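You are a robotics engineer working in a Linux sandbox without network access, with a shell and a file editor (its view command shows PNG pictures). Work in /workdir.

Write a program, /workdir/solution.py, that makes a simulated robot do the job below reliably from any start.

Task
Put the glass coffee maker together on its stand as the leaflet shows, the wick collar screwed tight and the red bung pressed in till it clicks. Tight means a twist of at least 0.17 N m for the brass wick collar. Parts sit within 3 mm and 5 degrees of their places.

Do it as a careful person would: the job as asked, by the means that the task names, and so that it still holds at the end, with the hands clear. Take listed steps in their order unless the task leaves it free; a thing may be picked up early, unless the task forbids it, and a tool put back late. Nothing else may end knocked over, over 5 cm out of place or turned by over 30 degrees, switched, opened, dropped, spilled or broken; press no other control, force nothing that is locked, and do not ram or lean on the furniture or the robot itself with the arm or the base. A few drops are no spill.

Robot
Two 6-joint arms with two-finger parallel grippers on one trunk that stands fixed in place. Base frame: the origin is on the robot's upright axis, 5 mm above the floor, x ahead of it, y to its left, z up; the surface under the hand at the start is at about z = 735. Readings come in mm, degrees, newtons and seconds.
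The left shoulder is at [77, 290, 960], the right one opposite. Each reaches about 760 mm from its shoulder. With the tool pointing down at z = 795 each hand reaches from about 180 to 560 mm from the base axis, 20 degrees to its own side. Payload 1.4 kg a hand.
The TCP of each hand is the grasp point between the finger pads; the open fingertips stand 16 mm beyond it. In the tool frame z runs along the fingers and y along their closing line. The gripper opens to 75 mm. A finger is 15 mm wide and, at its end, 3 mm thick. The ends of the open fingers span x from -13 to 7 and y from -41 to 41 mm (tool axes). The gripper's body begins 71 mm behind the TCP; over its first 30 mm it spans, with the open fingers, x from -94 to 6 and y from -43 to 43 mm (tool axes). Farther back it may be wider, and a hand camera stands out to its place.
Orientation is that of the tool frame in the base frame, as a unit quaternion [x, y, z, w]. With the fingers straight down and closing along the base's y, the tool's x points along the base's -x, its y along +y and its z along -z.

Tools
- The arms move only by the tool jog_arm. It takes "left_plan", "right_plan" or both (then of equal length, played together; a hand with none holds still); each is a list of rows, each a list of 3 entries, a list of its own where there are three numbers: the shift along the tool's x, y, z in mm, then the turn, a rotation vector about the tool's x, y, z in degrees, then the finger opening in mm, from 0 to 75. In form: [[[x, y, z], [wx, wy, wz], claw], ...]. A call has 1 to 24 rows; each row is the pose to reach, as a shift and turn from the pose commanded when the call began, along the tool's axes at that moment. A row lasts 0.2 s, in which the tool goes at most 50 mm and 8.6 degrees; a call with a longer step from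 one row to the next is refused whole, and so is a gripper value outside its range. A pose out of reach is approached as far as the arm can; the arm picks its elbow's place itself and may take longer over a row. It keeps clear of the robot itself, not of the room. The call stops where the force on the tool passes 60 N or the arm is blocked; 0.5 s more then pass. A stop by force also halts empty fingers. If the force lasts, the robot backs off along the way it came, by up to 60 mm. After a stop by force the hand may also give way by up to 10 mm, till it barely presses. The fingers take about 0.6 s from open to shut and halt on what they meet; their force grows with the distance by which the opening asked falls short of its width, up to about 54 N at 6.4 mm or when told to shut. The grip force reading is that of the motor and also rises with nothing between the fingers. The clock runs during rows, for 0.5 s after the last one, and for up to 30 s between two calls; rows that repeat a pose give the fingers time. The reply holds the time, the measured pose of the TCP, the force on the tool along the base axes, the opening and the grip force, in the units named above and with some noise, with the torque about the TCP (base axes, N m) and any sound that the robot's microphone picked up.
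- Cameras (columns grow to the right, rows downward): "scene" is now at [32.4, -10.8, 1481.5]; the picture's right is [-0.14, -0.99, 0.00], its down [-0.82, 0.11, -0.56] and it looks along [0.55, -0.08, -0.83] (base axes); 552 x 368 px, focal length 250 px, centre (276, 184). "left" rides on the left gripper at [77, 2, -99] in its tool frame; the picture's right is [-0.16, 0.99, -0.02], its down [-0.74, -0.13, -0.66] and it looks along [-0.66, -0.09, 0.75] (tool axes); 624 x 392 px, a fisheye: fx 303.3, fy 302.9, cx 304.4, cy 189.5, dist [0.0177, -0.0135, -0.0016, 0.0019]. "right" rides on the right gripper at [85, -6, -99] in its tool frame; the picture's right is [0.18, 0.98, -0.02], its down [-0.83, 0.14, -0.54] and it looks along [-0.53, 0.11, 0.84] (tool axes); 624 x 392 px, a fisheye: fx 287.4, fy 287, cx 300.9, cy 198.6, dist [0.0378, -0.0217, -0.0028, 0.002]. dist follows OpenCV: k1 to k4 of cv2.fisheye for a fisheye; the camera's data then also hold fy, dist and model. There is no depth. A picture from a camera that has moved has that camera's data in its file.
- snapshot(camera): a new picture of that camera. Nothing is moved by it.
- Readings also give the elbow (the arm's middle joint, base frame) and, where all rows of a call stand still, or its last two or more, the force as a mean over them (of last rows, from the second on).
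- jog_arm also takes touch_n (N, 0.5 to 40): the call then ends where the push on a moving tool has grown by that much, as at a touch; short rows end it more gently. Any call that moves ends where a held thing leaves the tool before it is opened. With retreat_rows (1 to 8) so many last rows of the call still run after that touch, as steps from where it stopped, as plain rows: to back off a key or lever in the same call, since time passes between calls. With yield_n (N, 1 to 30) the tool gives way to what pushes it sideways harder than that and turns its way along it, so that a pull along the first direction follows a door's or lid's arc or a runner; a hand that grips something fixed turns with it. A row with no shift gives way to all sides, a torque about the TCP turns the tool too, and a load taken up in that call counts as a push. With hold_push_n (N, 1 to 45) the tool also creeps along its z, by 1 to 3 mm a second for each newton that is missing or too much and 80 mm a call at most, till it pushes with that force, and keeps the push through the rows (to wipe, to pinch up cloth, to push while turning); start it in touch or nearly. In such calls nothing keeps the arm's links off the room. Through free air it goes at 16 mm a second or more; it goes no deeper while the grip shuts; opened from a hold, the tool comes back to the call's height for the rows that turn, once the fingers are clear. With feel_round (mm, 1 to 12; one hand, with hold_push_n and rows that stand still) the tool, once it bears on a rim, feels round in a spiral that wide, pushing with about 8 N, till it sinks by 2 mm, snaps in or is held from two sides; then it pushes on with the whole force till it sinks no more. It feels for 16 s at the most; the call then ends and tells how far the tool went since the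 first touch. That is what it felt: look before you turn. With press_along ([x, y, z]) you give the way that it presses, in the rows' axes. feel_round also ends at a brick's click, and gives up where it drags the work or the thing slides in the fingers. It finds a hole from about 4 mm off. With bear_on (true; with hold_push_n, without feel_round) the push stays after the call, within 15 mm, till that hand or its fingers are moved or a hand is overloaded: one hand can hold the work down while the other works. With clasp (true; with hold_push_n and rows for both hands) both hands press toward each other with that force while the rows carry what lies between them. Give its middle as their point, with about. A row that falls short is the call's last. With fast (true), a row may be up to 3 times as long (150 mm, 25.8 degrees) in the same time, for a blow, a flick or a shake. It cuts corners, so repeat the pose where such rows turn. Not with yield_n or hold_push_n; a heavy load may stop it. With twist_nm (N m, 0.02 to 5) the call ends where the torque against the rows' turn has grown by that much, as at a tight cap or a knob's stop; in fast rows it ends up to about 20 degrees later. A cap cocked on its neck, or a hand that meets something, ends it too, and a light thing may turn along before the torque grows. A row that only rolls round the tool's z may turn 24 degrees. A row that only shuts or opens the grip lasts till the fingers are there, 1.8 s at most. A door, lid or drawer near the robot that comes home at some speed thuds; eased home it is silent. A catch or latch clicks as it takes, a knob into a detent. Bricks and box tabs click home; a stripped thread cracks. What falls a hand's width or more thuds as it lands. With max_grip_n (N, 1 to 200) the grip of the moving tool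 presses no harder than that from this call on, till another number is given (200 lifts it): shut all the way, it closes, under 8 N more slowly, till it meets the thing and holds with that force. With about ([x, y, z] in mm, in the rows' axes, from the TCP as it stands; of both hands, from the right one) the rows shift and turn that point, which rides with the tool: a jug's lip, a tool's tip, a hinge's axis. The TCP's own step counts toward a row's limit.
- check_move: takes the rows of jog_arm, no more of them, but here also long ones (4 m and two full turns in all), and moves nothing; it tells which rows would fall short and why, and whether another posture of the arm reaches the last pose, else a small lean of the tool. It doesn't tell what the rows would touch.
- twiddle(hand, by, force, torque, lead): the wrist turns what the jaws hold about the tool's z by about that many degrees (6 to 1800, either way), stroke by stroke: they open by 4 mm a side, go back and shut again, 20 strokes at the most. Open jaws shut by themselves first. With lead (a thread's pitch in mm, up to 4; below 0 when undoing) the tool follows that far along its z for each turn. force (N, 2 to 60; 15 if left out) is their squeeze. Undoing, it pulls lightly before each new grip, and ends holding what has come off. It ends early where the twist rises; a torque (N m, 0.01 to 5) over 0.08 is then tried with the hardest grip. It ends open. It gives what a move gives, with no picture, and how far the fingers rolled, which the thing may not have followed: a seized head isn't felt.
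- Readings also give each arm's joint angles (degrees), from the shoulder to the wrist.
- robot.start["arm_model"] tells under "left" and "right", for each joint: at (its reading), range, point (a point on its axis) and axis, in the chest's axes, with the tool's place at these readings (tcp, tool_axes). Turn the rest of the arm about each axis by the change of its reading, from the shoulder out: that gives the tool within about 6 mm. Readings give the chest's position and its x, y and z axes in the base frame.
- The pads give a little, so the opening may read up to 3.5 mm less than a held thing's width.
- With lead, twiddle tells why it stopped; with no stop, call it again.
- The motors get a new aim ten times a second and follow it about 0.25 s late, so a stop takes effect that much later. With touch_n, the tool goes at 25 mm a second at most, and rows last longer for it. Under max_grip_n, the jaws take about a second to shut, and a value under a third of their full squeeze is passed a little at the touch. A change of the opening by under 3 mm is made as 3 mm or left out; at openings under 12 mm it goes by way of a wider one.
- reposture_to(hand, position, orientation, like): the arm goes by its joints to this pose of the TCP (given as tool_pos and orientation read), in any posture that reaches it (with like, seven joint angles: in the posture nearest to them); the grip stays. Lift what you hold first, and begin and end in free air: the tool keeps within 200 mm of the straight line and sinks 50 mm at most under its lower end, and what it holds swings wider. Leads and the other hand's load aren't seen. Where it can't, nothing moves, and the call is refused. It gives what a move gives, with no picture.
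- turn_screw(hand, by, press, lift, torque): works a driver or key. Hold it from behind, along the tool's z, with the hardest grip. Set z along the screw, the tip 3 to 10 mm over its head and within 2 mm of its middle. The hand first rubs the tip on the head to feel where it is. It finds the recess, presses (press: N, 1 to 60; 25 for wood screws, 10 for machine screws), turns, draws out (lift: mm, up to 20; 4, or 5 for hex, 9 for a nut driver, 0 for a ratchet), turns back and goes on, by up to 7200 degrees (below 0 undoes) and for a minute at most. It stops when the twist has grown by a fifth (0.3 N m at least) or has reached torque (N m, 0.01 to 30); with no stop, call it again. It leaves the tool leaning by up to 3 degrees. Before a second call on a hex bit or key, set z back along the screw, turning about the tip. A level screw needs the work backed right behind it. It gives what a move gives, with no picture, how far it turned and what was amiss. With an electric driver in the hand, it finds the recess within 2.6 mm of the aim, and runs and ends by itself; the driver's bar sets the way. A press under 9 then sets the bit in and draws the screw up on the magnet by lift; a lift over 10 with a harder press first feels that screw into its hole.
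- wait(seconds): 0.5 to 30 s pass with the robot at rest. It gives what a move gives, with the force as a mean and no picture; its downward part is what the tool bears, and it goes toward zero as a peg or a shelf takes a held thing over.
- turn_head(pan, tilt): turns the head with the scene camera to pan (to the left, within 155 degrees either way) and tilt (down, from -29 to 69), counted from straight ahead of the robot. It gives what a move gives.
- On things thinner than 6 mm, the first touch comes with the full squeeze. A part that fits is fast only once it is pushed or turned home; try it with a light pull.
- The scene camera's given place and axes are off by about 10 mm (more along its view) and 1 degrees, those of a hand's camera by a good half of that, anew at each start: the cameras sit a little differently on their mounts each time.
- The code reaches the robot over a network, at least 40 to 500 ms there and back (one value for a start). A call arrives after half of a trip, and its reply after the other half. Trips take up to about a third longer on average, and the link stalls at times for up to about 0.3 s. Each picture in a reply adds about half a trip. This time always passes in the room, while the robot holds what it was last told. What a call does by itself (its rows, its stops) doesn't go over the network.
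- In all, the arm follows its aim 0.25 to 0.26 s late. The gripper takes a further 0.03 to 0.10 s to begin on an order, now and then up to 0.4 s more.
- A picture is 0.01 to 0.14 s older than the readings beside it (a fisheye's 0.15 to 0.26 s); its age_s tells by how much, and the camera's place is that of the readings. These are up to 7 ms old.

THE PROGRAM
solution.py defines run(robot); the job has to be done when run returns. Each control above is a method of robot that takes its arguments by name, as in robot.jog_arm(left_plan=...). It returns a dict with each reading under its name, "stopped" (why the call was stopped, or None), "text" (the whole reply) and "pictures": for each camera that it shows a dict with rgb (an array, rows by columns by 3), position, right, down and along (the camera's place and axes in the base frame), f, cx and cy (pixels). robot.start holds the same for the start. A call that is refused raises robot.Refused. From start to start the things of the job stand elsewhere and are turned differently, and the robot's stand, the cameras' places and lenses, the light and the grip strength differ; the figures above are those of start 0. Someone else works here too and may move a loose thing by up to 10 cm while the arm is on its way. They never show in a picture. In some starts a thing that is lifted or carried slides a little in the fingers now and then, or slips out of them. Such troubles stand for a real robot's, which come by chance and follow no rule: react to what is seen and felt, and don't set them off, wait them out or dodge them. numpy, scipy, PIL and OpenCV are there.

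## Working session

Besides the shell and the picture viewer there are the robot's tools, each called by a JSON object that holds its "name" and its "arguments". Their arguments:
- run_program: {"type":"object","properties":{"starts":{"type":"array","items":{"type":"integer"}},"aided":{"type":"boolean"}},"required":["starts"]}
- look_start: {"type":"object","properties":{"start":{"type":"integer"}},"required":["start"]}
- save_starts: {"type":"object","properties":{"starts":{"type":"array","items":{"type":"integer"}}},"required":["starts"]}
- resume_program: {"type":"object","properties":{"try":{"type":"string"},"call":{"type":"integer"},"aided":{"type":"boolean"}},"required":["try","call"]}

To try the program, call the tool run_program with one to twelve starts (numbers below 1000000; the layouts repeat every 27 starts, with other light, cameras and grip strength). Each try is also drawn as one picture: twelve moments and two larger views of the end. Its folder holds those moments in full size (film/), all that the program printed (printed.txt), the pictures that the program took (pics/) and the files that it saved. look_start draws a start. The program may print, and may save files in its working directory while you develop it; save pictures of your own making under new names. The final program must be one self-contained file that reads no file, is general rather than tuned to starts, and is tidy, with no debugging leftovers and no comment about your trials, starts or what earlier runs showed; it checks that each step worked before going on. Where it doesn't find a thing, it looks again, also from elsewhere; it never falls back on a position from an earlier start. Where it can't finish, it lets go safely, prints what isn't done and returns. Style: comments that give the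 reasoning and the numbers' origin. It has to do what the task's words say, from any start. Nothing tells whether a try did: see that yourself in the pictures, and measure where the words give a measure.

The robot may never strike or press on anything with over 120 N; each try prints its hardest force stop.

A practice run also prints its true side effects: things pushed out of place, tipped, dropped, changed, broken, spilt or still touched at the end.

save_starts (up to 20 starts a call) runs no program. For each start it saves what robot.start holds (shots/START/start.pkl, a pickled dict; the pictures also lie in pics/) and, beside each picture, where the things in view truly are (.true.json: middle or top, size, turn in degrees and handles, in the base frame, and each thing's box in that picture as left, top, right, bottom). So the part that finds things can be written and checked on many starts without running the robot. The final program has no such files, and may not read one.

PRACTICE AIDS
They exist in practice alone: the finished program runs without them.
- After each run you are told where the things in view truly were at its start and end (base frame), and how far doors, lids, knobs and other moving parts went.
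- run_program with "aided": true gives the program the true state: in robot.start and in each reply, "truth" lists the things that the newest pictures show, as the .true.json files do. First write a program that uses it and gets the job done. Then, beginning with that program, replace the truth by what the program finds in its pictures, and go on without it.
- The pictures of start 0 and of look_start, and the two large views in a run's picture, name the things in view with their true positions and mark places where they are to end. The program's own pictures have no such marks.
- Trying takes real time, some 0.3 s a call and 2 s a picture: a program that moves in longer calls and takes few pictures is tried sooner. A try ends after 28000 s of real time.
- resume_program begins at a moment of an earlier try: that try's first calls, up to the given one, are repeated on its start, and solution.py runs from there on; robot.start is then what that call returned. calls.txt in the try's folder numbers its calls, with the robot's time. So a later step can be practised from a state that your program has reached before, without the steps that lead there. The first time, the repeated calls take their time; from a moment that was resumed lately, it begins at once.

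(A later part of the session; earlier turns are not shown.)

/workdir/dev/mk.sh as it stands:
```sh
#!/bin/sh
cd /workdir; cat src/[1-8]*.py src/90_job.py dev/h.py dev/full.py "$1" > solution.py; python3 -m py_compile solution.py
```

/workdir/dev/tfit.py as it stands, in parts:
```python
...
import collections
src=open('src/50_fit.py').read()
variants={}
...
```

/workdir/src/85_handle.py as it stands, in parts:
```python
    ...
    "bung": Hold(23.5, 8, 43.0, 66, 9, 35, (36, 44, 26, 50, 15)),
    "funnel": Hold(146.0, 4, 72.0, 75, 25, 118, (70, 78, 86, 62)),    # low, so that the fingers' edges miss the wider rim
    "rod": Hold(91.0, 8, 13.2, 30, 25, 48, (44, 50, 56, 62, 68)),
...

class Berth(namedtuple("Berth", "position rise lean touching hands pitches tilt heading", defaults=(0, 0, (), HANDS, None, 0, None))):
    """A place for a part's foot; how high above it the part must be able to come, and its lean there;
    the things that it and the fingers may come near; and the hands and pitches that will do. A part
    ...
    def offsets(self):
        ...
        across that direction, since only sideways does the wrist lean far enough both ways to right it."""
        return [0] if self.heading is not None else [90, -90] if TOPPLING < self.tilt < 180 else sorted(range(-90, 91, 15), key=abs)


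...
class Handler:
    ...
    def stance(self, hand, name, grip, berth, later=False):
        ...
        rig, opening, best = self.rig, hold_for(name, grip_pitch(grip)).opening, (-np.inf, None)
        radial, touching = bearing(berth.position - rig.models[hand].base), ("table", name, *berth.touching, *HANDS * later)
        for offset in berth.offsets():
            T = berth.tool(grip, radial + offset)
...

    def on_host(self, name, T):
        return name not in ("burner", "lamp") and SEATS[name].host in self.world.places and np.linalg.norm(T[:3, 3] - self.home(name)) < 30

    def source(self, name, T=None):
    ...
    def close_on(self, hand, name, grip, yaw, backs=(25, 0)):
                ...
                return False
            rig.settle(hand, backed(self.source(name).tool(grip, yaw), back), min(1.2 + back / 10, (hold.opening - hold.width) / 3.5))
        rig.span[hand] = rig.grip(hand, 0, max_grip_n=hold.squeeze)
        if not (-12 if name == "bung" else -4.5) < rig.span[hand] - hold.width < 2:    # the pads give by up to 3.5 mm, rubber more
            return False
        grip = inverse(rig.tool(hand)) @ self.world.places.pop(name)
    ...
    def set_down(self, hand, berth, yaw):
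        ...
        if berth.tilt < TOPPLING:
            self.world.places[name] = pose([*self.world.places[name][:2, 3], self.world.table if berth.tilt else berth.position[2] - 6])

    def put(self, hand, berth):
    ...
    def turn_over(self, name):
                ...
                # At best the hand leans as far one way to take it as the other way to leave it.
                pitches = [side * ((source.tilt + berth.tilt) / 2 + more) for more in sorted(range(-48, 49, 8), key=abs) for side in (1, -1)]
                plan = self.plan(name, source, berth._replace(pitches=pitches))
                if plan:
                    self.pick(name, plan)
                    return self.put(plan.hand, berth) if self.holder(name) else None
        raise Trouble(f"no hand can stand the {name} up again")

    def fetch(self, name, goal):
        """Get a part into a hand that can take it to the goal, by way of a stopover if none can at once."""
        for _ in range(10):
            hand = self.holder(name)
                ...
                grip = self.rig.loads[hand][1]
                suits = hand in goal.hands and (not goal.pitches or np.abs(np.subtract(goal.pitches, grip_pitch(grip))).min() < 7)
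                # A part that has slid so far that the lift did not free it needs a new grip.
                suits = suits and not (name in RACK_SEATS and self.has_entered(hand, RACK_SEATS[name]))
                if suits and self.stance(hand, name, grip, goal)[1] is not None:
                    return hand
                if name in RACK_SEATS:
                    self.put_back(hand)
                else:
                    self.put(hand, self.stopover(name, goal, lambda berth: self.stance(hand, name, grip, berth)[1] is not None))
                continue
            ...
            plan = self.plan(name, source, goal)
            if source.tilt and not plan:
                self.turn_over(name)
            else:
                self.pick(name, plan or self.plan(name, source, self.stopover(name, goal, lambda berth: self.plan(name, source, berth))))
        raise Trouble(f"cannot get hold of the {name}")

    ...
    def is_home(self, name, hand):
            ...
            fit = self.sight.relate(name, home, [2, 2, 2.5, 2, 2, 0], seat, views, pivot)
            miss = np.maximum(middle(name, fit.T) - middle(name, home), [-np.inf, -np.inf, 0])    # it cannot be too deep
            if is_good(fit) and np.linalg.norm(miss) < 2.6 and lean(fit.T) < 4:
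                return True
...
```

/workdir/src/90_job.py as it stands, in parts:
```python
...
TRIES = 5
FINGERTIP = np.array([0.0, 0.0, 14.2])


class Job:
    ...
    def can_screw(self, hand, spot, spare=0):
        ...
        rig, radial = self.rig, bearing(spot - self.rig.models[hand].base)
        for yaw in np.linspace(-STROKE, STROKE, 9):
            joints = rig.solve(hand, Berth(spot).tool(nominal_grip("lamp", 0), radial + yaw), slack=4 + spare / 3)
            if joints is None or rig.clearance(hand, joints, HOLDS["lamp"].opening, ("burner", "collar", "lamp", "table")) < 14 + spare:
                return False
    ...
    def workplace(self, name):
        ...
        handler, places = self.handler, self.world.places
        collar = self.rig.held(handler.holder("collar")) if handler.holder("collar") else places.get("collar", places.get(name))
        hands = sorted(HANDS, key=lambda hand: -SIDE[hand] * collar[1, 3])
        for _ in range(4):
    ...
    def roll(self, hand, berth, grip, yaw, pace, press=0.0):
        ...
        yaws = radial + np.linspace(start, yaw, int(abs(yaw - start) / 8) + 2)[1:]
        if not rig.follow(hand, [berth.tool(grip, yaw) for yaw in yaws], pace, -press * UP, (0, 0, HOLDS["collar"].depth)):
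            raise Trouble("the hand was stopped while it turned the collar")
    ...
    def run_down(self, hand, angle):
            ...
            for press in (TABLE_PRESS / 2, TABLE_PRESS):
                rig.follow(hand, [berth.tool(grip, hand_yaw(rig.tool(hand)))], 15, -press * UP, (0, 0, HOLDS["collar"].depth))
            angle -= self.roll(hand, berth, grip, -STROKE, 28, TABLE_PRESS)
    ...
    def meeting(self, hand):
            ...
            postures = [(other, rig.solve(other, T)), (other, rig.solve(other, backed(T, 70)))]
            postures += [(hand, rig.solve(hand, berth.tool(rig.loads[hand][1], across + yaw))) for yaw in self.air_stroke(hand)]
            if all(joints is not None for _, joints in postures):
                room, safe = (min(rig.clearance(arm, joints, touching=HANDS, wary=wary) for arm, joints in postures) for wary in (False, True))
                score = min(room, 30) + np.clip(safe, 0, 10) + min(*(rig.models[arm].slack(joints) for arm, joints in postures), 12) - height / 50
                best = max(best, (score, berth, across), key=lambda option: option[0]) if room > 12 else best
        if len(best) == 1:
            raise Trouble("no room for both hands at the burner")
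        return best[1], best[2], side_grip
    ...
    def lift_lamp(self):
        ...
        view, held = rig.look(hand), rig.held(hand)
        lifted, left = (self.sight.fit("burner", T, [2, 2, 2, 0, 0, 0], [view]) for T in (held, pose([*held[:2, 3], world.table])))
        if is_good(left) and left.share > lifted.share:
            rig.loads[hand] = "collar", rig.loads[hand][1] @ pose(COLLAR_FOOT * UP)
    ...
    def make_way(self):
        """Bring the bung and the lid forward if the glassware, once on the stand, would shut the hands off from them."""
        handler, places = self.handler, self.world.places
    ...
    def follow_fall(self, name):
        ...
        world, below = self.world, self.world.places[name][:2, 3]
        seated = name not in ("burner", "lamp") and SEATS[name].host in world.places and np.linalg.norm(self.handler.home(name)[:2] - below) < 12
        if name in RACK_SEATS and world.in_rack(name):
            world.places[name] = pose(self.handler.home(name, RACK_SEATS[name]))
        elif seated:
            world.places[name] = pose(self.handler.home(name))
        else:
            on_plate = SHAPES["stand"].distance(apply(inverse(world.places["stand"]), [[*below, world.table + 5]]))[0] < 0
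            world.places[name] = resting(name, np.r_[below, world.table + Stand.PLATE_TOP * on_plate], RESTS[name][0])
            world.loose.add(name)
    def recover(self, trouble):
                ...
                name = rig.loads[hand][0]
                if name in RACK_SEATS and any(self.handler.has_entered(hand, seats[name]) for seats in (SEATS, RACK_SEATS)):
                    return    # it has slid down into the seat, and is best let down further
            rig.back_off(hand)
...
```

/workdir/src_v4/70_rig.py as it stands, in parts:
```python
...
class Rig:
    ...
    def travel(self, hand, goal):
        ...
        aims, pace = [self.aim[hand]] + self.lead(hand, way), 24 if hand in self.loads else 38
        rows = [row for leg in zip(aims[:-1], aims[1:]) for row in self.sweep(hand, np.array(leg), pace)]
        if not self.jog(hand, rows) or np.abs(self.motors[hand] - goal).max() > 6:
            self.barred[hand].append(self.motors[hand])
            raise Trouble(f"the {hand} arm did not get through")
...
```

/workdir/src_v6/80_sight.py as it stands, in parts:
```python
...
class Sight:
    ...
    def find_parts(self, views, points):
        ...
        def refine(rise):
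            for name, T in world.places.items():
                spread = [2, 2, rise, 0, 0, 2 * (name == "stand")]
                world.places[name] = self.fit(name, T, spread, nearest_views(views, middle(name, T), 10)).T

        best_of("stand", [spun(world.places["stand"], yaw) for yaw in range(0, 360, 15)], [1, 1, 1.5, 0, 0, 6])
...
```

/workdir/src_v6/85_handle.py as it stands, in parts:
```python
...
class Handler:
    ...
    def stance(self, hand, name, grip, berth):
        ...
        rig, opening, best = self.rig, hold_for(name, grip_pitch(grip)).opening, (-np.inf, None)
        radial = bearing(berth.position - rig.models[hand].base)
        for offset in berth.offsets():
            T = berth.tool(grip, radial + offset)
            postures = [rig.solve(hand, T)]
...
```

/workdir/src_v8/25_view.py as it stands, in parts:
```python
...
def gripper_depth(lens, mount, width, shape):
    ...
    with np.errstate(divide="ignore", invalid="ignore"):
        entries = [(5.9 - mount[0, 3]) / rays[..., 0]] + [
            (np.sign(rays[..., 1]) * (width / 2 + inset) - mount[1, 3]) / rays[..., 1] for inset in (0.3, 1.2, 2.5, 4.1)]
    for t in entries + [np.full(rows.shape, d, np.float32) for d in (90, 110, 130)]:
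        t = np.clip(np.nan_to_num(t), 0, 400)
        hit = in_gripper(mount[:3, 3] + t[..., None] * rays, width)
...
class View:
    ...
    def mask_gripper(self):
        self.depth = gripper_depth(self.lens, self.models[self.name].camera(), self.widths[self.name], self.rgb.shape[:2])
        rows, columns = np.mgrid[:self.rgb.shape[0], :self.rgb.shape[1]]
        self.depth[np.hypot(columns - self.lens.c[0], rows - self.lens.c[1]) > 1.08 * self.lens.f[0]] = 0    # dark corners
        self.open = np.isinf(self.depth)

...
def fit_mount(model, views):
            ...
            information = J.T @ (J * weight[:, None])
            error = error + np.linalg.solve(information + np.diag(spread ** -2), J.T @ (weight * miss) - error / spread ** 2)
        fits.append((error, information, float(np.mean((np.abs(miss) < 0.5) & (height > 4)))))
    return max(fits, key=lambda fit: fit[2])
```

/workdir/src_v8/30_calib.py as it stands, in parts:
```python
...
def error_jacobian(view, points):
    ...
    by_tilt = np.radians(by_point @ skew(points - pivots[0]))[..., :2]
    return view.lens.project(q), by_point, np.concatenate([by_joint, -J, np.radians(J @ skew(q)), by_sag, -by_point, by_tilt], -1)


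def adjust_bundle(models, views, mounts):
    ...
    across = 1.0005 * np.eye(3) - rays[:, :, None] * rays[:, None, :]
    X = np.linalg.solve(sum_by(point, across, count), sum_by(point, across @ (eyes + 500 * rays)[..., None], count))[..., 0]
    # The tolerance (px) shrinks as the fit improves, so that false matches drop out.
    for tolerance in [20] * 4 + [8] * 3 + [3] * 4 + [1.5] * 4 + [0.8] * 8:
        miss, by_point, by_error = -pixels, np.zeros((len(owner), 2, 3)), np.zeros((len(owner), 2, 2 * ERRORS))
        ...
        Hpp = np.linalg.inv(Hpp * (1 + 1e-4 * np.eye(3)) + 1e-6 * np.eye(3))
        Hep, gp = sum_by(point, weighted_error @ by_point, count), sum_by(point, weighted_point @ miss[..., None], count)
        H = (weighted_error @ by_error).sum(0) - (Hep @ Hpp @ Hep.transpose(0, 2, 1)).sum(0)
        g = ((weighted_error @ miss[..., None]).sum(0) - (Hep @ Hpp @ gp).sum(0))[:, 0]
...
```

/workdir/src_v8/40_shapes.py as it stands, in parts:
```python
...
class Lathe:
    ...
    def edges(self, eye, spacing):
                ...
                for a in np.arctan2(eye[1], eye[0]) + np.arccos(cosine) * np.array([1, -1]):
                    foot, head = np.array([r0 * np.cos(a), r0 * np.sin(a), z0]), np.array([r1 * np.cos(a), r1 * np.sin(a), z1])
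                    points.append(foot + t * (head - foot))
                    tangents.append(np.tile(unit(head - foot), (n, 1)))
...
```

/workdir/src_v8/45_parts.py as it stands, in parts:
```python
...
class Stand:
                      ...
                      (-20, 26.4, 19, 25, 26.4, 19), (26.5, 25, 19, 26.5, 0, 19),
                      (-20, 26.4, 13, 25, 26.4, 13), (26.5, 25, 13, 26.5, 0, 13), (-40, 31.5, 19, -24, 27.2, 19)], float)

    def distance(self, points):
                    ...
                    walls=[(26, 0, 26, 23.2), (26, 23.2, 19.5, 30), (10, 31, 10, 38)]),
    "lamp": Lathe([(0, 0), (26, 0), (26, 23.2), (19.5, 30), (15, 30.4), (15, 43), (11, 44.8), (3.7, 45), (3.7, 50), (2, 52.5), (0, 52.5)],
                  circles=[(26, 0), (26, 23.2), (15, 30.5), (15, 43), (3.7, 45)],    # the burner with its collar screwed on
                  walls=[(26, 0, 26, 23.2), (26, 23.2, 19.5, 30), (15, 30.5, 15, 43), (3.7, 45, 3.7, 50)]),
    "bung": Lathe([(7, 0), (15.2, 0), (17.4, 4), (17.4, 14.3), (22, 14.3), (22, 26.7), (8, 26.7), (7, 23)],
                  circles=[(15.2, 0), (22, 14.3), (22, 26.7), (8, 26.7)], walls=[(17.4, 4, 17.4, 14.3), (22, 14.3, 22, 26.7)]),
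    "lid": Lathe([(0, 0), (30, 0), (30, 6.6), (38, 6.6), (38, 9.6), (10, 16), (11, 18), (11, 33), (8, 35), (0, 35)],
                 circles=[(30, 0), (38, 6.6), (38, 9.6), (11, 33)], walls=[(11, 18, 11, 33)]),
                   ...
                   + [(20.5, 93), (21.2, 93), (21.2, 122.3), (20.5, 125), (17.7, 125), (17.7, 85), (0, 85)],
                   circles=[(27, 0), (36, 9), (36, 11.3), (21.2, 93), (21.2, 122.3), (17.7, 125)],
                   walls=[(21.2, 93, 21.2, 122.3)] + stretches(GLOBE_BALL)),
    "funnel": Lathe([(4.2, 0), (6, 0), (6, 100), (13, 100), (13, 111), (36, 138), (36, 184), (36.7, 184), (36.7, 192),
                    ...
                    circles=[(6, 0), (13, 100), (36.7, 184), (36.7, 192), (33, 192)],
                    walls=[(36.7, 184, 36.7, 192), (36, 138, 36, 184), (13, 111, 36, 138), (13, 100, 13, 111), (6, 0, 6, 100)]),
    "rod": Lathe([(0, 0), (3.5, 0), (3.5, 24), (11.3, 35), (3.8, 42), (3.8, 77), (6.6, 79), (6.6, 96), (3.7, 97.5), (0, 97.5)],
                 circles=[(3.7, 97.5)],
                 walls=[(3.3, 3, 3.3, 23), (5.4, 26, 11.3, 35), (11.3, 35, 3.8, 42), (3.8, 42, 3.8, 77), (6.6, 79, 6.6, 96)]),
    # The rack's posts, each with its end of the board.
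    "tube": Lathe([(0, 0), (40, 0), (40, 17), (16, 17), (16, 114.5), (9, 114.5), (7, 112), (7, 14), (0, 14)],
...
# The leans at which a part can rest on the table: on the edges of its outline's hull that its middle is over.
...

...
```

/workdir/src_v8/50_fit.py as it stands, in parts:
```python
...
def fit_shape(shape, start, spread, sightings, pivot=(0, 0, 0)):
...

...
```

```bash
cd /workdir && python3 - <<'E'
exec(open('dev/ed.py').read())
edit('src/25_view.py',
'''        entries = [(5.9 - mount[0, 3]) / rays[..., 0]] + [
            (np.sign(rays[..., 1]) * (width / 2 + inset) - mount[1, 3]) / rays[..., 1] for inset in (0.3, 1.2, 2.5, 4.1)]
''','''        entries = [(5.9 - mount[0, 3]) / rays[..., 0]]
        entries += [(np.sign(rays[..., 1]) * (width / 2 + inset) - mount[1, 3]) / rays[..., 1]
                    for inset in (0.3, 1.2, 2.5, 4.1)]
''',
'''        self.depth = gripper_depth(self.lens, self.models[self.name].camera(), self.widths[self.name], self.rgb.shape[:2])
        rows, columns = np.mgrid[:self.rgb.shape[0], :self.rgb.shape[1]]
        self.depth[np.hypot(columns - self.lens.c[0], rows - self.lens.c[1]) > 1.08 * self.lens.f[0]] = 0    # dark corners
''','''        lens, shape = self.lens, self.rgb.shape[:2]
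        self.depth = gripper_depth(lens, self.models[self.name].camera(), self.widths[self.name], shape)
        rows, columns = np.indices(shape)
        self.depth[np.hypot(columns - lens.c[0], rows - lens.c[1]) > 1.08 * lens.f[0]] = 0    # the dark corners
''',
'''            error = error + np.linalg.solve(information + np.diag(spread ** -2), J.T @ (weight * miss) - error / spread ** 2)
''','''            pull = J.T @ (weight * miss) - error / spread ** 2
            error = error + np.linalg.solve(information + np.diag(spread ** -2), pull)
''')
edit('src/30_calib.py',
'''    return view.lens.project(q), by_point, np.concatenate([by_joint, -J, np.radians(J @ skew(q)), by_sag, -by_point, by_tilt], -1)
''','''    by_error = np.concatenate([by_joint, -J, np.radians(J @ skew(q)), by_sag, -by_point, by_tilt], -1)
    return view.lens.project(q), by_point, by_error
''',
'''    X = np.linalg.solve(sum_by(point, across, count), sum_by(point, across @ (eyes + 500 * rays)[..., None], count))[..., 0]
''','''    X = np.linalg.solve(sum_by(point, across, count),
                        sum_by(point, across @ (eyes + 500 * rays)[..., None], count))[..., 0]
''',
'''        Hep, gp = sum_by(point, weighted_error @ by_point, count), sum_by(point, weighted_point @ miss[..., None], count)
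''','''        Hep = sum_by(point, weighted_error @ by_point, count)
        gp = sum_by(point, weighted_point @ miss[..., None], count)
        # The points are eliminated first (Schur's complement), which leaves a small system for the errors.
''')
edit('src/40_shapes.py',
'''                    foot, head = np.array([r0 * np.cos(a), r0 * np.sin(a), z0]), np.array([r1 * np.cos(a), r1 * np.sin(a), z1])
''','''                    foot = np.array([r0 * np.cos(a), r0 * np.sin(a), z0])
                    head = np.array([r1 * np.cos(a), r1 * np.sin(a), z1])
''')
edit('src/45_parts.py',
'''(26.5, 25, 13, 26.5, 0, 13), (-40, 31.5, 19, -24, 27.2, 19)], float)''','''(26.5, 25, 13, 26.5, 0, 13),
                      (-40, 31.5, 19, -24, 27.2, 19)], float)''',
'''    "lamp": Lathe([(0, 0), (26, 0), (26, 23.2), (19.5, 30), (15, 30.4), (15, 43), (11, 44.8), (3.7, 45), (3.7, 50), (2, 52.5), (0, 52.5)],
                  circles=[(26, 0), (26, 23.2), (15, 30.5), (15, 43), (3.7, 45)],    # the burner with its collar screwed on
''','''    # The lamp is the burner with its collar screwed on.
    "lamp": Lathe([(0, 0), (26, 0), (26, 23.2), (19.5, 30), (15, 30.4), (15, 43), (11, 44.8), (3.7, 45), (3.7, 50),
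                   (2, 52.5), (0, 52.5)],
                  circles=[(26, 0), (26, 23.2), (15, 30.5), (15, 43), (3.7, 45)],
''',
'''(22, 26.7), (8, 26.7)], walls=[(17.4, 4''','''(22, 26.7), (8, 26.7)],
                  walls=[(17.4, 4''',
'''(13, 111, 36, 138), (13, 100, 13, 111), (6, 0, 6, 100)]),''','''(13, 111, 36, 138), (13, 100, 13, 111),
                           (6, 0, 6, 100)]),''',
'''(6.6, 79), (6.6, 96), (3.7, 97.5), (0, 97.5)],''','''(6.6, 79), (6.6, 96),
                  (3.7, 97.5), (0, 97.5)],''',
'''(3.8, 42, 3.8, 77), (6.6, 79, 6.6, 96)]),''','''(3.8, 42, 3.8, 77),
                        (6.6, 79, 6.6, 96)]),''',
'''"lamp": (0, 90, 119), "bung": (0, 66, 90, 180),
         "lid": (0, 139, 180), "globe": (0, 45, 77, 107), "funnel": (78, 89, 180), "rod": (94,)}''','''"lamp": (0, 90, 119),
         "bung": (0, 66, 90, 180), "lid": (0, 139, 180), "globe": (0, 45, 77, 107), "funnel": (78, 89, 180),
         "rod": (94,)}''')
edit('src/50_fit.py',
'''pivot), others) for view, frame, others in sightings]''','''pivot), others)
                 for view, frame, others in sightings]''')
edit('src/55_search.py',
'''(17.7, 125)], "funnel": [(36.7, 199), (36.7, 207), (33, 207)],
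         "lamp":''','''(17.7, 125)],
         "funnel": [(36.7, 199), (36.7, 207), (33, 207)], "lamp":''',
'''                seen = cv2.erode(cv2.remap(view.open.astype(np.float32), pixels, None, cv2.INTER_NEAREST), np.ones((3, 3)))
''','''                seen = cv2.remap(view.open.astype(np.float32), pixels, None, cv2.INTER_NEAREST)
                seen = cv2.erode(seen, np.ones((3, 3)))
''',
'''feet[scores[:, i, j].argmax()]]) for i, j in cells]''','''feet[scores[:, i, j].argmax()]])
                for i, j in cells]''')
edit('src/60_world.py',
'''[175, 400, 850]), box_distance(''','''[175, 400, 850]),
                          box_distance(''')
edit('src/70_rig.py',
'''        return View(hand, picture, self.models, {h: self.joints(h) for h in HANDS}, {h: self.width(h) for h in HANDS}, self.loads)
''','''        joints, widths = {h: self.joints(h) for h in HANDS}, {h: self.width(h) for h in HANDS}
        return View(hand, picture, self.models, joints, widths, self.loads)
''',
'''        groups = ((apply(T, fingers), 0.0, touching), (np.vstack([centres, apply(T, body)]), np.r_[radii, np.zeros(len(body))], ()))
        gaps = [self.arm_gap(OTHER[hand], points, radii) - GUARD for points, radii, _ in groups if OTHER[hand] not in touching]
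        gaps += [4 * np.abs(joints - barred).max() - 10 for barred in self.barred[hand]]    # free again from 8 degrees off
''','''        groups = ((apply(T, fingers), 0.0, touching),
                  (np.vstack([centres, apply(T, body)]), np.r_[radii, np.zeros(len(body))], ()))
        gaps = [4 * np.abs(joints - barred).max() - 10 for barred in self.barred[hand]]    # free from 8 degrees off
        if OTHER[hand] not in touching:
            gaps += [self.arm_gap(OTHER[hand], points, radii) - GUARD for points, radii, _ in groups]
''',
'''        gaps = np.minimum(gaps, gripper_tree(round(self.width(hand))).query(apply(inverse(T), points), distance_upper_bound=200)[0] - 3)
''','''        gripper = gripper_tree(round(self.width(hand)))
        gaps = np.minimum(gaps, gripper.query(apply(inverse(T), points), distance_upper_bound=200)[0] - 3)
''',
'''[700, 700, 500, 300, 220, 130]    # mm that any point moves at most''','''LEVERS    # mm that any point moves at most''',
'''TREMOR = FRICTION * [1, 1, -1, 1, 1, -1]
''','''TREMOR = FRICTION * [1, 1, -1, 1, 1, -1]
LEVERS = [700, 700, 500, 300, 220, 130]    # from each joint's axis to the farthest point that it moves
# The detours that are tried: so far up, and so far back toward the shoulder.
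DETOURS = ((50, 0), (0, 60), (70, 60), (130, 20), (0, 150), (130, 110), (220, 40), (220, 140), (320, 80), (320, 200))
''',
'''                if room < min(MARGIN, *(tight + 0.15 * np.linalg.norm(ends - model.true_chain(joints)[0][:3, 3], axis=1))):
''','''                away = np.linalg.norm(ends - model.true_chain(joints)[0][:3, 3], axis=1)
                if room < min(MARGIN, *(tight + 0.15 * away)):
''',
'''in ((50, 0), (0, 60), (70, 60), (130, 20), (0, 150), (130, 110), (220, 40), (220, 140), (320, 80), (320, 200)):''','''in DETOURS:''',
'''        marks = np.vstack([aims[:1]] + [np.linspace(a, b, int(np.abs(b - a).max() / 3) + 2)[1:] for a, b in zip(aims[:-1], aims[1:])])
''','''        legs = [np.linspace(a, b, int(np.abs(b - a).max() / 3) + 2)[1:] for a, b in zip(aims[:-1], aims[1:])]
        marks = np.vstack([aims[:1], *legs])
''',
'''        length = np.cumsum([0] + [max(distance, 5 * angle, 1e-6) for distance, angle in map(apart, poses[:-1], poses[1:])])
''','''        steps = [max(distance, 5 * angle, 1e-6) for distance, angle in map(apart, poses[:-1], poses[1:])]
        length = np.cumsum([0, *steps])
''',
'''            self.drag[hand] = np.where(np.abs(posture - last) > 0.05, FRICTION * np.sign(posture - last), self.drag[hand])
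''','''            step = posture - last
            self.drag[hand] = np.where(np.abs(step) > 0.05, FRICTION * np.sign(step), self.drag[hand])
''',
'''            if not self.jog(hand, [row for leg in zip(aims[:-1], aims[1:]) for row in self.sweep(hand, np.array(leg), pace)]):
''','''            rows = [row for leg in zip(aims[:-1], aims[1:]) for row in self.sweep(hand, np.array(leg), pace)]
            if not self.jog(hand, rows):
''',
'''            if self.clearance(hand, self.motors[hand], touching=HANDS) > 15 or self.solve(hand, T, self.motors[hand]) is None:
''','''            is_clear = self.clearance(hand, self.motors[hand], touching=HANDS) > 15
            if is_clear or self.solve(hand, T, self.motors[hand]) is None:
''')
edit('src/80_sight.py',
'''            if score > 0.25 and name not in found and all(np.linalg.norm(place - other) > 40 for other in found.values()):
''','''            vacant = all(np.linalg.norm(place - other) > 40 for other in found.values())
            if score > 0.25 and name not in found and vacant:
''',
'''                fit = self.fit(name, T, [2, 2, rise, 0, 0, 2 * (name == "stand")], nearest_views(views, middle(name, T), 10))
''','''                spread = [2, 2, rise, 0, 0, 2 * (name == "stand")]
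                fit = self.fit(name, T, spread, nearest_views(views, middle(name, T), 10))
''',
'''        best_of("rod", [pose(found["funnel"] + RACK_SPAN * heading(yaw)) for yaw in range(0, 360, 10)], [6, 6, 2, 0, 0, 0])
''','''        round_funnel = [pose(found["funnel"] + RACK_SPAN * heading(yaw)) for yaw in range(0, 360, 10)]
        best_of("rod", round_funnel, [6, 6, 2, 0, 0, 0])
''',
'''        points = points[[min(world.clearance(point[None]), *(self.rig.arm_gap(hand, point[None], 40) for hand in HANDS)) > 25
                         for point in points]]
''','''        points = points[[min(world.clearance(point), *(self.rig.arm_gap(hand, point, 40) for hand in HANDS)) > 25
                         for point in points[:, None]]]
''',
'''            model.error[FOOTING] = np.r_[apply(footing, model.points[0]) - model.points[0], turn_of(footing[:3, :3])[:2]]
''','''            shift = apply(footing, model.points[0]) - model.points[0]
            model.error[FOOTING] = np.r_[shift, turn_of(footing[:3, :3])[:2]]
''',
'''                if joints is None or joints[2] < BENT_ELBOW or rig.clearance(hand, joints, OPEN, wary=True) < MARGIN + 8:
''','''                if (joints is None or joints[2] < BENT_ELBOW
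                        or rig.clearance(hand, joints, OPEN, wary=True) < MARGIN + 8):
''',
'''        views = self.watch(hand or self.watcher(was[:3, 3]), [middle(name, was)], through=(name, "funnel", "globe", "tube"))
''','''        hand = hand or self.watcher(was[:3, 3])
        views = self.watch(hand, [middle(name, was)], through=(name, "funnel", "globe", "tube"))
''',
'''"""Before a hand goes down to a point: check the things that may have been moved into its way. False if one had."""''',
'''"""Before a hand goes down to a point, check what may have been moved into its way. False if anything had."""''',
'''            if not is_good(fit) and (fit.count >= ENOUGH_EDGES or SHAPES[name].height > 60) and not self.check(name, OTHER[hand]):
''','''            doubtful = not is_good(fit) and (fit.count >= ENOUGH_EDGES or SHAPES[name].height > 60)
            if doubtful and not self.check(name, OTHER[hand]):
''',
'''        carried = {part for part in world.places if name == "stand" and part not in world.loose and not world.in_rack(part)}
''','''        carried = {part for part in world.places
                   if name == "stand" and part not in world.loose and not world.in_rack(part)}
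''',
'''                fits += [self.fit(name, spun(pose(place), yaw), [2, 2, 1.5, 0, 0, 6 * (name == "stand")], near) for yaw in yaws]
''','''                spread = [2, 2, 1.5, 0, 0, 6 * (name == "stand")]
                fits += [self.fit(name, spun(pose(place), yaw), spread, near) for yaw in yaws]
''',
'''        area = world.top | (np.bincount(gaps.ravel())[gaps] < (100 / PLOT) ** 2)    # so small a gap may be the part itself
''','''        area = world.top | (np.bincount(gaps.ravel())[gaps] < (100 / PLOT) ** 2)    # so small a gap may be the part
''',
'''spread, near) for yaw in range(0, 360, 20 if lies else 360)]''','''spread, near)
                             for yaw in range(0, 360, 20 if lies else 360)]''',
'''            return fit_shape(SHAPES[name], start, spread, [self.sighting(view, name, view.hands[hand])], apply(inverse(start), pads))
''','''            sighting = self.sighting(view, name, view.hands[hand])
            return fit_shape(SHAPES[name], start, spread, [sighting], apply(inverse(start), pads))
''',
'''pads)) for T in slid for swivel in (-14, 0, 14)]''','''pads))
                      for T in slid for swivel in (-14, 0, 14)]''',
'''            anchor = preferred([fit_shape(mouth, T, [3, 3, 3, 0, 0, 0], sighting) for T in (place, shifted(place, shift - shift @ ray * ray))])
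''','''            starts = place, shifted(place, shift - shift @ ray * ray)
            anchor = preferred([fit_shape(mouth, T, [3, 3, 3, 0, 0, 0], sighting) for T in starts])
''')
edit('src/85_handle.py',
'''# low, so that the fingers' edges miss the wider rim''','''# low, to miss the wider rim''',
'''class Berth(namedtuple("Berth", "position rise lean touching hands pitches tilt heading", defaults=(0, 0, (), HANDS, None, 0, None))):''',
'''class Berth(namedtuple("Berth", "position rise lean touching hands pitches tilt heading",
                       defaults=(0, 0, (), HANDS, None, 0, None))):''',
'''        return [0] if self.heading is not None else [90, -90] if TOPPLING < self.tilt < 180 else sorted(range(-90, 91, 15), key=abs)
''','''        if self.heading is not None:
            return [0]
        return [90, -90] if TOPPLING < self.tilt < 180 else sorted(range(-90, 91, 15), key=abs)
''',
'''        radial, touching = bearing(berth.position - rig.models[hand].base), ("table", name, *berth.touching, *HANDS * later)
''','''        radial = bearing(berth.position - rig.models[hand].base)
        touching = ("table", name, *berth.touching, *HANDS * later)
''',
'''        return name not in ("burner", "lamp") and SEATS[name].host in self.world.places and np.linalg.norm(T[:3, 3] - self.home(name)) < 30
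''','''        return self.has_seat(name) and np.linalg.norm(T[:3, 3] - self.home(name)) < 30
''',
'''    def on_host(self, name, T):
''','''    def has_seat(self, name):
        """Whether this is a part that is let down into another, and that one stands ready."""
        return name not in ("burner", "lamp") and SEATS[name].host in self.world.places

    def on_host(self, name, T):
''',
'''            rig.settle(hand, backed(self.source(name).tool(grip, yaw), back), min(1.2 + back / 10, (hold.opening - hold.width) / 3.5))
''','''            tolerance = min(1.2 + back / 10, (hold.opening - hold.width) / 3.5)
            rig.settle(hand, backed(self.source(name).tool(grip, yaw), back), tolerance)
''',
'''        if not (-12 if name == "bung" else -4.5) < rig.span[hand] - hold.width < 2:    # the pads give by up to 3.5 mm, rubber more
''','''        give = 12 if name == "bung" else 4.5    # the pads give by up to 3.5 mm, rubber more
        if not -give < rig.span[hand] - hold.width < 2:
''',
'''            self.world.places[name] = pose([*self.world.places[name][:2, 3], self.world.table if berth.tilt else berth.position[2] - 6])
''','''            foot = self.world.table if berth.tilt else berth.position[2] - 6
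            self.world.places[name] = pose([*self.world.places[name][:2, 3], foot])
''',
'''                pitches = [side * ((source.tilt + berth.tilt) / 2 + more) for more in sorted(range(-48, 49, 8), key=abs) for side in (1, -1)]
''','''                pitches = [side * ((source.tilt + berth.tilt) / 2 + more)
                           for more in sorted(range(-48, 49, 8), key=abs) for side in (1, -1)]
''',
'''                suits = hand in goal.hands and (not goal.pitches or np.abs(np.subtract(goal.pitches, grip_pitch(grip))).min() < 7)
                # A part that has slid so far that the lift did not free it needs a new grip.
                suits = suits and not (name in RACK_SEATS and self.has_entered(hand, RACK_SEATS[name]))
                if suits and self.stance(hand, name, grip, goal)[1] is not None:
                    return hand
''','''
                def reaches(berth):
                    return self.stance(hand, name, grip, berth)[1] is not None

                suits = not goal.pitches or np.abs(np.subtract(goal.pitches, grip_pitch(grip))).min() < 7
                # A part that has slid so far that the lift did not free it needs a new grip.
                stuck = name in RACK_SEATS and self.has_entered(hand, RACK_SEATS[name])
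                if hand in goal.hands and suits and not stuck and reaches(goal):
                    return hand
''',
'''self.stopover(name, goal, lambda berth: self.stance(hand, name, grip, berth)[1] is not None))''','''self.stopover(name, goal, reaches))''',
'''            if source.tilt and not plan:
                self.turn_over(name)
            else:
                self.pick(name, plan or self.plan(name, source, self.stopover(name, goal, lambda berth: self.plan(name, source, berth))))
''','''            if plan:
                self.pick(name, plan)
            elif source.tilt:
                self.turn_over(name)
            else:
                stopover = self.stopover(name, goal, lambda berth: self.plan(name, source, berth))
                self.pick(name, self.plan(name, source, stopover))
''',
'''            miss = np.maximum(middle(name, fit.T) - middle(name, home), [-np.inf, -np.inf, 0])    # it cannot be too deep
''','''            miss = middle(name, fit.T) - middle(name, home)
            miss[2] = max(miss[2], 0)    # it cannot be too deep
''')
edit('src/90_job.py',
'''        for yaw in np.linspace(-STROKE, STROKE, 9):
''','''        touching = ("burner", "collar", "lamp", "table")
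        for yaw in np.linspace(-STROKE, STROKE, 9):
''',
'''HOLDS["lamp"].opening, ("burner", "collar", "lamp", "table")) < 14''','''HOLDS["lamp"].opening, touching) < 14''',
'''        collar = self.rig.held(handler.holder("collar")) if handler.holder("collar") else places.get("collar", places.get(name))
''','''        holder = handler.holder("collar")
        collar = self.rig.held(holder) if holder else places.get("collar", places.get(name))
''',
'''pace, -press * UP, (0, 0, HOLDS["collar"].depth)):''','''pace, -press * UP, COLLAR_PADS):''',
'''15, -press * UP, (0, 0, HOLDS["collar"].depth))''','''15, -press * UP, COLLAR_PADS)''',
'''FINGERTIP = np.array([0.0, 0.0, 14.2])
''','''FINGERTIP, COLLAR_PADS = 14.2 * UP, HOLDS["collar"].depth * UP    # in the tool frame
''',
'''            postures += [(hand, rig.solve(hand, berth.tool(rig.loads[hand][1], across + yaw))) for yaw in self.air_stroke(hand)]
''','''            postures += [(hand, rig.solve(hand, berth.tool(rig.loads[hand][1], across + yaw)))
                         for yaw in self.air_stroke(hand)]
''',
'''for arm, joints in postures) for wary in (False, True))
                score = min(room, 30) + np.clip(safe, 0, 10) + min(*(rig.models[arm].slack(joints) for arm, joints in postures), 12) - height / 50
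''','''for arm, joints in postures)
                              for wary in (False, True))
                slack = min(rig.models[arm].slack(joints) for arm, joints in postures)
                score = min(room, 30) + np.clip(safe, 0, 10) + min(slack, 12) - height / 50
''',
'''[view]) for T in (held, pose(''','''[view])
                        for T in (held, pose(''',
'''"""Bring the bung and the lid forward if the glassware, once on the stand, would shut the hands off from them."""''',
'''"""Bring the bung and the lid forward if the glassware on the stand would shut the hands off from them."""''',
'''        seated = name not in ("burner", "lamp") and SEATS[name].host in world.places and np.linalg.norm(self.handler.home(name)[:2] - below) < 12
''','',
'''        elif seated:
''','''        elif self.handler.has_seat(name) and np.linalg.norm(self.handler.home(name)[:2] - below) < 12:
''',
'''            on_plate = SHAPES["stand"].distance(apply(inverse(world.places["stand"]), [[*below, world.table + 5]]))[0] < 0
''','''            spot = apply(inverse(world.places["stand"]), [[*below, world.table + 5]])
            on_plate = SHAPES["stand"].distance(spot)[0] < 0
''',
'''                if name in RACK_SEATS and any(self.handler.has_entered(hand, seats[name]) for seats in (SEATS, RACK_SEATS)):
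''','''                seats = (SEATS[name], RACK_SEATS[name]) if name in RACK_SEATS else ()
                if any(self.handler.has_entered(hand, seat) for seat in seats):
''')
open('src/05_head.py','w').write('''"""Puts the glass coffee maker together on its stand, in the leaflet's order.

The wick collar is screwed onto the burner, the burner is slid under the stand's ring and the globe
set into that ring; the bung is pressed into the globe till it clicks; then come the funnel, the
filter rod and the lid.

The arms' readings are off by far more than the 3 mm that the job allows, so the program first
calibrates both arms on what their cameras see from many postures. It finds each part by fitting
its shape to the edges in the pictures, measures it again in the fingers and over its seat, and
checks it once it has let go. A step that goes wrong is tried again after a new look at the table.
"""

''')
E
awk 'length>120 {print FILENAME":"FNR": "$0}' src/*.py; cat src/*.py > /tmp/final.py && python3 -m py_compile /tmp/final.py && cat > dev/lint.py <<'E'
import ast,sys,re,builtins,symtable
src=open(sys.argv[1]).read();t=ast.parse(src)
# unused definitions
for n in ast.walk(t):
    names=[]
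    if isinstance(n,(ast.FunctionDef,ast.ClassDef)): names=[n.name]
    for x in names:
        if len(re.findall(r'\b'+x+r'\b',src))<2 and not x.startswith('__'): print('unused',x)
top=symtable.symtable(src,'f','exec');G={s.get_name() for s in top.get_symbols() if s.is_assigned() or s.is_imported() or s.is_namespace()}
for g in G:
    if len(re.findall(r'\b'+g+r'\b',src))<2: print('unused global',g)
def walk(tb):
    for s in tb.get_symbols():
        if s.is_global() and s.get_name() not in G and not hasattr(builtins,s.get_name()): print('undefined',tb.get_name(),s.get_name())
    for c in tb.get_children(): walk(c)
walk(top)
for f in ast.walk(t):
    if isinstance(f,ast.FunctionDef):
        st={n.id for n in ast.walk(f) if isinstance(n,ast.Name) and isinstance(n.ctx,ast.Store)}|{a.arg for a in f.args.args}
        ld={n.id for n in ast.walk(f) if isinstance(n,ast.Name) and isinstance(n.ctx,ast.Load)}
        for x in st-ld-{'_','self'}: print('unused local',f.name,x)
at={n.attr for n in ast.walk(t) if isinstance(n,ast.Attribute) and isinstance(n.ctx,ast.Store)}-{n.attr for n in ast.walk(t) if isinstance(n,ast.Attribute) and isinstance(n.ctx,ast.Load)}
print('unused attrs',at)
E
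python3 dev/lint.py /tmp/final.py; cat dev/dryall.sh; grep -n -i -E "truth|trial|tried|start [0-9]|runs?\b|debug" /tmp/final.py
```

```text
unused run
unused global run
unused attrs set()
cd /workdir; V=1 OMP_NUM_THREADS=1 python3 dev/dry.py 0 1 2 3 4 5 6 > v/d1.txt & V=1 OMP_NUM_THREADS=1 python3 dev/dry.py 7 8 9 10 11 12 13 > v/d2.txt; wait; cat v/d1.txt v/d2.txt
10:checks it once it has let go. A step that goes wrong is tried again after a new look at the table.
265:# tool x, distance outward from the pad's face, tool z. It runs down the slanted far edge of the
1005:# The detours that are tried: so far up, and so far back toward the shoulder.
2183:TABLE_PRESS = 22.0     # N; the table then holds the burner with 0.1 N m, twice what the thread runs with
2557:        """Get back to a state from which a step can be tried again."""
2612:def run(robot):
```

```bash
cd /workdir && cat dev/x19.py dev/x20.py; cat dev/h.py; grep "mark step8" runs/039_start29/dbg.txt runs/039_start40/dbg.txt; time sh dev/dryall.sh 2>&1 | tail -30
```

```text
def run(robot): go(robot,'/workdir/runs/033_start11/state_trouble2.pkl',1,2,lambda j:j.recover(Dropped('lamp','left')))
def pre(j):
    H=j.handler
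    for n in ('funnel','rod'): j.attempt('back',lambda:H.put_back(H.fetch(n,H.seat_berth(n))));tell(j.rig,n)
def run(robot): go(robot,'/workdir/runs/037_start29/state_step6.pkl',7,9,pre)
# dev harness appended after src: recording
import pickle,time
np.set_printoptions(precision=2,suppress=True,linewidth=200)
def tpose(t): return pose(t['centre'][:2]+[t['foot_top_z'][0]],turn([0,0,t['yaw']+90]))@pose([12.1,0,0]) if 'stand' in t['name'] else pose(t['centre'][:2]+[t['foot_top_z'][0]])
class Spy:
    def __init__(s,robot): s.robot=robot;s.start=robot.start;s.Refused=robot.Refused;s.n=0;s.truth={};s.log=[];s.fresh=[];s.note(robot.start)
    def note(s,r):
        for t in r.get('truth') or []: s.truth[t['name'].split()[-1]]=t
    def __getattr__(s,name):
        def f(**k):
            r=getattr(s.robot,name)(**k);s.n+=1;s.note(r)
            if name=='snapshot': s.last=r['pictures'][k['camera']];s.fresh=[t['name'].split()[-1] for t in r.get('truth') or []]
            s.log.append((name,k,{a:b for a,b in r.items() if a not in('pictures','text')}))
            extra={a:b for a,b in r.items() if not a.startswith(('left_','right_','chest','head','text','truth','pictures','time_s','stopped in','stops so far','taken')) and 'joints allow' not in a and b is not None}
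            if extra: log('   !',s.n,extra)
            return r
        return f
LOG=open('dbg.txt','w');KEEP=[]
def log(*a): print(*a,file=LOG,flush=True)
def nameof(sh): return next((n for n,s in SHAPES.items() if s is sh),None) or '^'+nameof(sh.shape)
_fit=fit_shape;QUIET=[False]
def fit_shape(shape,start,spread,sightings,pivot=(0,0,0)):
    f=_fit(shape,start,spread,sightings,pivot)
    if not QUIET[0]:
        log('     fit %-8s'%nameof(shape),[getattr(s[0],'no',-1) for s in sightings],'d',(apply(f.T,pivot)-apply(start,pivot)).round(1),'rot',turn_of(f.T[:3,:3]@start[:3,:3].T).round(1),'share %.2f n %d'%(f.share,f.count))
        KEEP.append(('fit',nameof(shape),getattr(shape,'level',None),start,spread,pivot,f.T,[(getattr(v,'no',-1),fr,[(n,T) for s,T in o for n in SHAPES if SHAPES[n] is s]) for v,fr,o in sightings]))
    return f
_look=Rig.look
def look(s,h):
    v=_look(s,h);v.no=s.robot.n
    KEEP.append(('view',v.no,h,dict(s.robot.last,rgb=cv2.imencode('.jpg',s.robot.last['rgb'][...,::-1],[cv2.IMWRITE_JPEG_QUALITY,98,cv2.IMWRITE_JPEG_SAMPLING_FACTOR,cv2.IMWRITE_JPEG_SAMPLING_FACTOR_444])[1]),v.joints,v.widths,v.loads));return v
Rig.look=look
def trace(cls,*names):
    for n in names:
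        def mk(f,n):
            def g(s,*a,**k):
                r=getattr(s,'rig',s);log(f'{r.robot.n} {r.reply["time_s"]:.0f}s >{n}',*[x.round(1) if isinstance(x,np.ndarray) and x.ndim==1 else x for x in a if not(isinstance(x,(list,np.ndarray)) and np.ndim(x)!=1) and not (isinstance(x,list) and x and isinstance(x[0],View))])
                return f(s,*a,**k)
            return g
        if hasattr(cls,n): setattr(cls,n,mk(getattr(cls,n),n))
trace(Handler,'pick','put','release','bring','fetch','line_up','lower');trace(Sight,'search','watch')
def say(r,h,tag=''):
    T=r.tool(h);p=r.reply
    log(f"{r.robot.n} {p['time_s']:6.1f} {tag:10s} p",T[:3,3].round(1),'z',(T[:3,2]*57.3).round(1),'yaw %.1f'%hand_yaw(T),'F',p[h+'_force'],'M',p[h+'_wrist_torque'],'w',p[h+'_width'],p[h+'_grasp_force'],*(('held',r.held(h)[:3,3].round(1)) if h in r.loads else ()))
def tell(r,*names):
    for n in names:
        t=r.robot.truth.get(n)
        if t: log('      truth',n,'' if n in r.robot.fresh else '(old)',t['centre'],'yaw',t['yaw'],'tilt',t['tilt'],t['foot_top_z'])
def state(r):
    w=r.world
    return dict(start=r.first,err={h:r.models[h].error for h in HANDS},rig={k:getattr(r,k) for k in 'motors aim aim_unsure play drag bias opening loads span heard barred'.split()},reply={k:v for k,v in r.reply.items() if k!='pictures'},
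      top=w.top,table=w.table,places=w.places,loose=w.loose,fixtures=[(s.radius,s.height,T) for s,T in w.fixtures],clutter=None if w.clutter is None else np.array(w.clutter.data),truth=r.robot.truth,n=r.robot.n)
def mark(r,tag): pickle.dump(state(r),open(f'state_{tag}.pkl','wb'));log('== mark',tag,'call',r.robot.n);log('   time',r.reply['time_s'])
def restore(robot,path):
    d=pickle.load(open(path,'rb'));w=World();r=Rig(type('R0',(),dict(start=d['start'])),w);r.robot=robot;r.first=d['start'];r.reply=d['reply']
    for h in HANDS: r.models[h].error[:]=d['err'][h]
    for k,v in d['rig'].items(): setattr(r,k,v)
    w.table,w.places,w.loose=d['table'],d['places'],d['loose'];w.fixtures=[(cylinder(a,b),T) for a,b,T in d['fixtures']];w.clutter=None if d['clutter'] is None else cKDTree(d['clutter'])
    w.top=d['top'] if 'top' in d else pickle.load(open('/workdir/dev/top11.pkl','rb'))
    if 'tube' not in w.places: w.places['tube'],w.places['socket']=w.fixtures[0][1],w.fixtures[1][1];w.fixtures=[(RACK_BOARD,w.fixtures[3][1])]
    robot.truth=d['truth'];robot.n=d['n'];return r
def begin(robot,path=None):
    spy=Spy(robot)
    if path: r=restore(spy,path)
    else: r=Rig(spy,World());r.first=robot.start
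    return r
def finish(r): pickle.dump((r.first,{h:r.models[h].error for h in HANDS},KEEP,r.robot.log),open('keep.pkl','wb'))
runs/039_start29/dbg.txt:== mark step8 call 558
runs/039_start40/dbg.txt:== mark step8 call 582
0 [ 537. -137.] 22 30s calls 252 rows 2068 looks 115 burner:r38(31) put340,220 collar:l0(28) put360,-80 lamp:r50(27) push:r globe:l50(34) bung:r36(34) funnel:r70(34) rod:r44(34) drop1 lid:r44(34)
1 [ 509. -149.] -25 33s calls 236 rows 1991 looks 104 collar:l0(33) put340,-80 lamp:l50(25) push:l globe:l50(34) RRT6/1.2s bung:r36(21) RRT2/0.1s funnel:r70(34) rod:r44(34) drop1 lid:r44(31)
2 [533. -97.] 33 29s calls 237 rows 1942 looks 104 collar:l0(19) put360,-60 lamp:r50(25) push:r globe:l50(34) bung:r36(34) funnel:r70(34) rod:r44(34) drop1 lid:r44(33)
3 [507.  11.] -18 29s calls 237 rows 1948 looks 104 collar:l0(25) put320,20 lamp:l50(27) push:l globe:l50(34) bung:l36(34) funnel:r70(34) rod:r44(34) drop1 lid:l44(34)
4 [492.  -1.] 33 30s calls 252 rows 2005 looks 113 burner:l25(33) put380,220 collar:l0(34) put320,-60 lamp:r50(27) push:r globe:l50(34) bung:l36(34) funnel:r70(34) rod:r44(34) drop1 lid:r44(34)
5 [497. -99.] -10 35s calls 251 rows 2044 looks 113 burner:l25(34) put360,240 collar:l0(32) put320,-60 lamp:l50(23) push:l globe:l50(34) RRT6/4.0s bung:r36(34) funnel:r70(34) rod:r44(34) drop1 lid:r44(32)
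6 [517.   2.] -4 29s calls 237 rows 1962 looks 104 collar:l0(34) put340,20 lamp:l50(25) push:l globe:l50(34) bung:l36(34) funnel:r70(34) rod:r44(34) drop1 lid:l44(34)
7 [513. -68.] 32 29s calls 237 rows 1930 looks 104 collar:l0(27) put340,-20 lamp:r50(26) push:r globe:l50(34) bung:r36(34) funnel:r70(34) rod:r44(34) drop1 lid:r44(34)
8 [ 498. -109.] 37 32s calls 252 rows 2050 looks 111 burner:l25(34) put420,280 collar:l0(28) put360,-40 lamp:r50(27) push:r globe:l50(34) bung:r36(34) funnel:r70(34) rod:r44(34) drop1 lid:r44(32)
9 [491.  14.] -15 30s calls 238 rows 1977 looks 104 collar:l0(30) put320,60 lamp:l50(22) push:l globe:l50(34) bung:r36(33) funnel:r70(34) rod:r44(34) drop1 lid:l44(34)
10 [485. -18.] -19 31s calls 251 rows 2066 looks 113 burner:l25(33) put360,320 collar:l0(25) put320,40 lamp:l50(26) push:l globe:l50(34) bung:r36(34) funnel:r70(34) rod:r44(34) drop1 lid:r44(34)
11 [490.  59.] 10 36s calls 269 rows 2217 looks 122 burner:l25(32) put360,280 collar:l42(27) put300,100 collar:l0(34) put320,0 lamp:r50(25) push:l globe:l50(34) bung:r36(34) funnel:r70(34) rod:r44(34) RRT4/0.5s drop1 lid:l44(34)
12 [518. -33.] -16 29s calls 251 rows 2043 looks 113 burner:l25(33) put400,180 collar:l0(29) put340,0 lamp:l50(24) push:l globe:l50(34) bung:r36(34) funnel:r70(34) rod:r44(34) drop1 lid:r44(34)
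13 [479.  95.] -7 27s calls 236 rows 1908 looks 104 collar:l0(32) put320,0 lamp:l50(25) push:l globe:l50(34) bung:l36(34) funnel:r70(34) rod:r50(32) drop9 lid:r50(32)
real	3m36.593s
user	7m8.153s
sys	0m0.301s
```

```bash
cd /workdir && echo "def run(robot): go(robot,'/workdir/runs/039_start29/state_step8.pkl',9,9)" > dev/x21.py && sh dev/mk.sh dev/x21.py
```

```text
(no output)
```

{"name": "resume_program", "arguments": {"try": "039_start29", "call": 558, "aided": true}}

```text
start 29: the program ran to its end; ended at 1096 s after 54 calls; force stops 0; side effects: none; picture: runs/040_start29/film.png
truly, at the start (base frame, mm): coffee maker stand middle [530.0, -102.0, 778.0], turned -57.0 degrees; copper spirit burner middle [343.0, 43.0, 752.0], turned -69.0 degrees; glass globe middle [620.0, 128.0, 795.0], turned -130.0 degrees; glass funnel middle [497.0, -387.0, 844.0], turned -97.0 degrees; blue filter rod middle [508.0, -298.0, 799.0], turned -97.0 degrees; black funnel lid middle [401.0, -305.0, 750.0], turned -112.0 degrees; brass wick collar middle [402.0, 63.0, 744.0], turned -136.0 degrees; red rubber bung middle [438.0, 100.0, 746.0], turned -95.0 degrees
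truly, at the end (base frame, mm): coffee maker stand middle [530.0, -102.0, 778.0], turned -57.0 degrees; copper spirit burner middle [542.0, -96.0, 766.0], turned 138.0 degrees; glass globe middle [540.0, -95.0, 871.0], turned -152.0 degrees; glass funnel middle [540.0, -96.0, 942.0], turned -58.0 degrees; blue filter rod middle [540.0, -96.0, 982.0], turned -72.0 degrees; black funnel lid middle [540.0, -96.0, 1048.0], turned -88.0 degrees; brass wick collar middle [542.0, -96.0, 788.0], turned -12.0 degrees; red rubber bung middle [540.0, -95.0, 932.0], turned -120.0 degrees
```

```bash
cd /workdir && grep -v '\^funnel' runs/040_start29/dbg.txt | tail -24
```

```text
573 1026s >bring right [ 534.2  -95.4 1027.7]
575 1035s >measure_grip right
     fit lid      [577] d [ 0.2  0.  -0.3] rot [-0.1  0.   0.1] share 0.82 n 395
     fit lid      [577] d [ 0.2  0.  -0.3] rot [-0.1  0.1  0.1] share 0.83 n 395
   grip None [ 487.  -115.9 1090.4] lean 7.2 | true [489.0, -115.0] foot 1088.0 tilt 7
578 1038s >measure_grip right
     fit lid      [580] d [-0.  0. -0.] rot [-0.  0.  0.] share 0.87 n 394
     fit lid      [580] d [-0.  0.  0.] rot [-0.  0.  0.] share 0.87 n 393
   grip None [ 535.9  -93.2 1055.1] lean 8.3 | true [538.0, -92.0] foot 1052.0 tilt 8
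580 1039s >review right [ 534.2  -95.4 1027.7]
580 1039s >enter right Seat(host='funnel', height=185.4, entry=6.6, mouth=140.0, push=0, lean=8) 23.34864057167231
581 1042s >line_up right Seat(host='funnel', height=185.4, entry=6.6, mouth=140.0, push=0, lean=8) 23.34864057167231
581 1042s >watch left
     fit lid      [584, 589, 587] d [-1.4  2.1  0.9] rot [-0.1  0.  -0. ] share 0.76 n 781
     fit lid      [599, 597] d [ 0.9 -0.5 -0.1] rot [0.1 0.  0. ] share 0.81 n 596
   ease in lid [0.8 0.8 0.4] | true [541.0, -95.0] foot 1031.0 tilt 0
     fit lid      [602, 604] d [-0.1 -0.5 -0.2] rot [0.1 0.2 0. ] share 0.77 n 448
605 1085s >lower right Seat(host='funnel', height=185.4, entry=6.6, mouth=140.0, push=0, lean=8) 23.34864057167231
606 1086s >release right
609 1090s >is_home lid right
     fit lid      [611] d [-0.7 -0.5  0.2] rot [-0.   0.1 -0. ] share 0.84 n 250
   home True | true [540.0, -96.0] foot 1031.0 tilt 0
== mark step9 call 611
   time 1091.5
```

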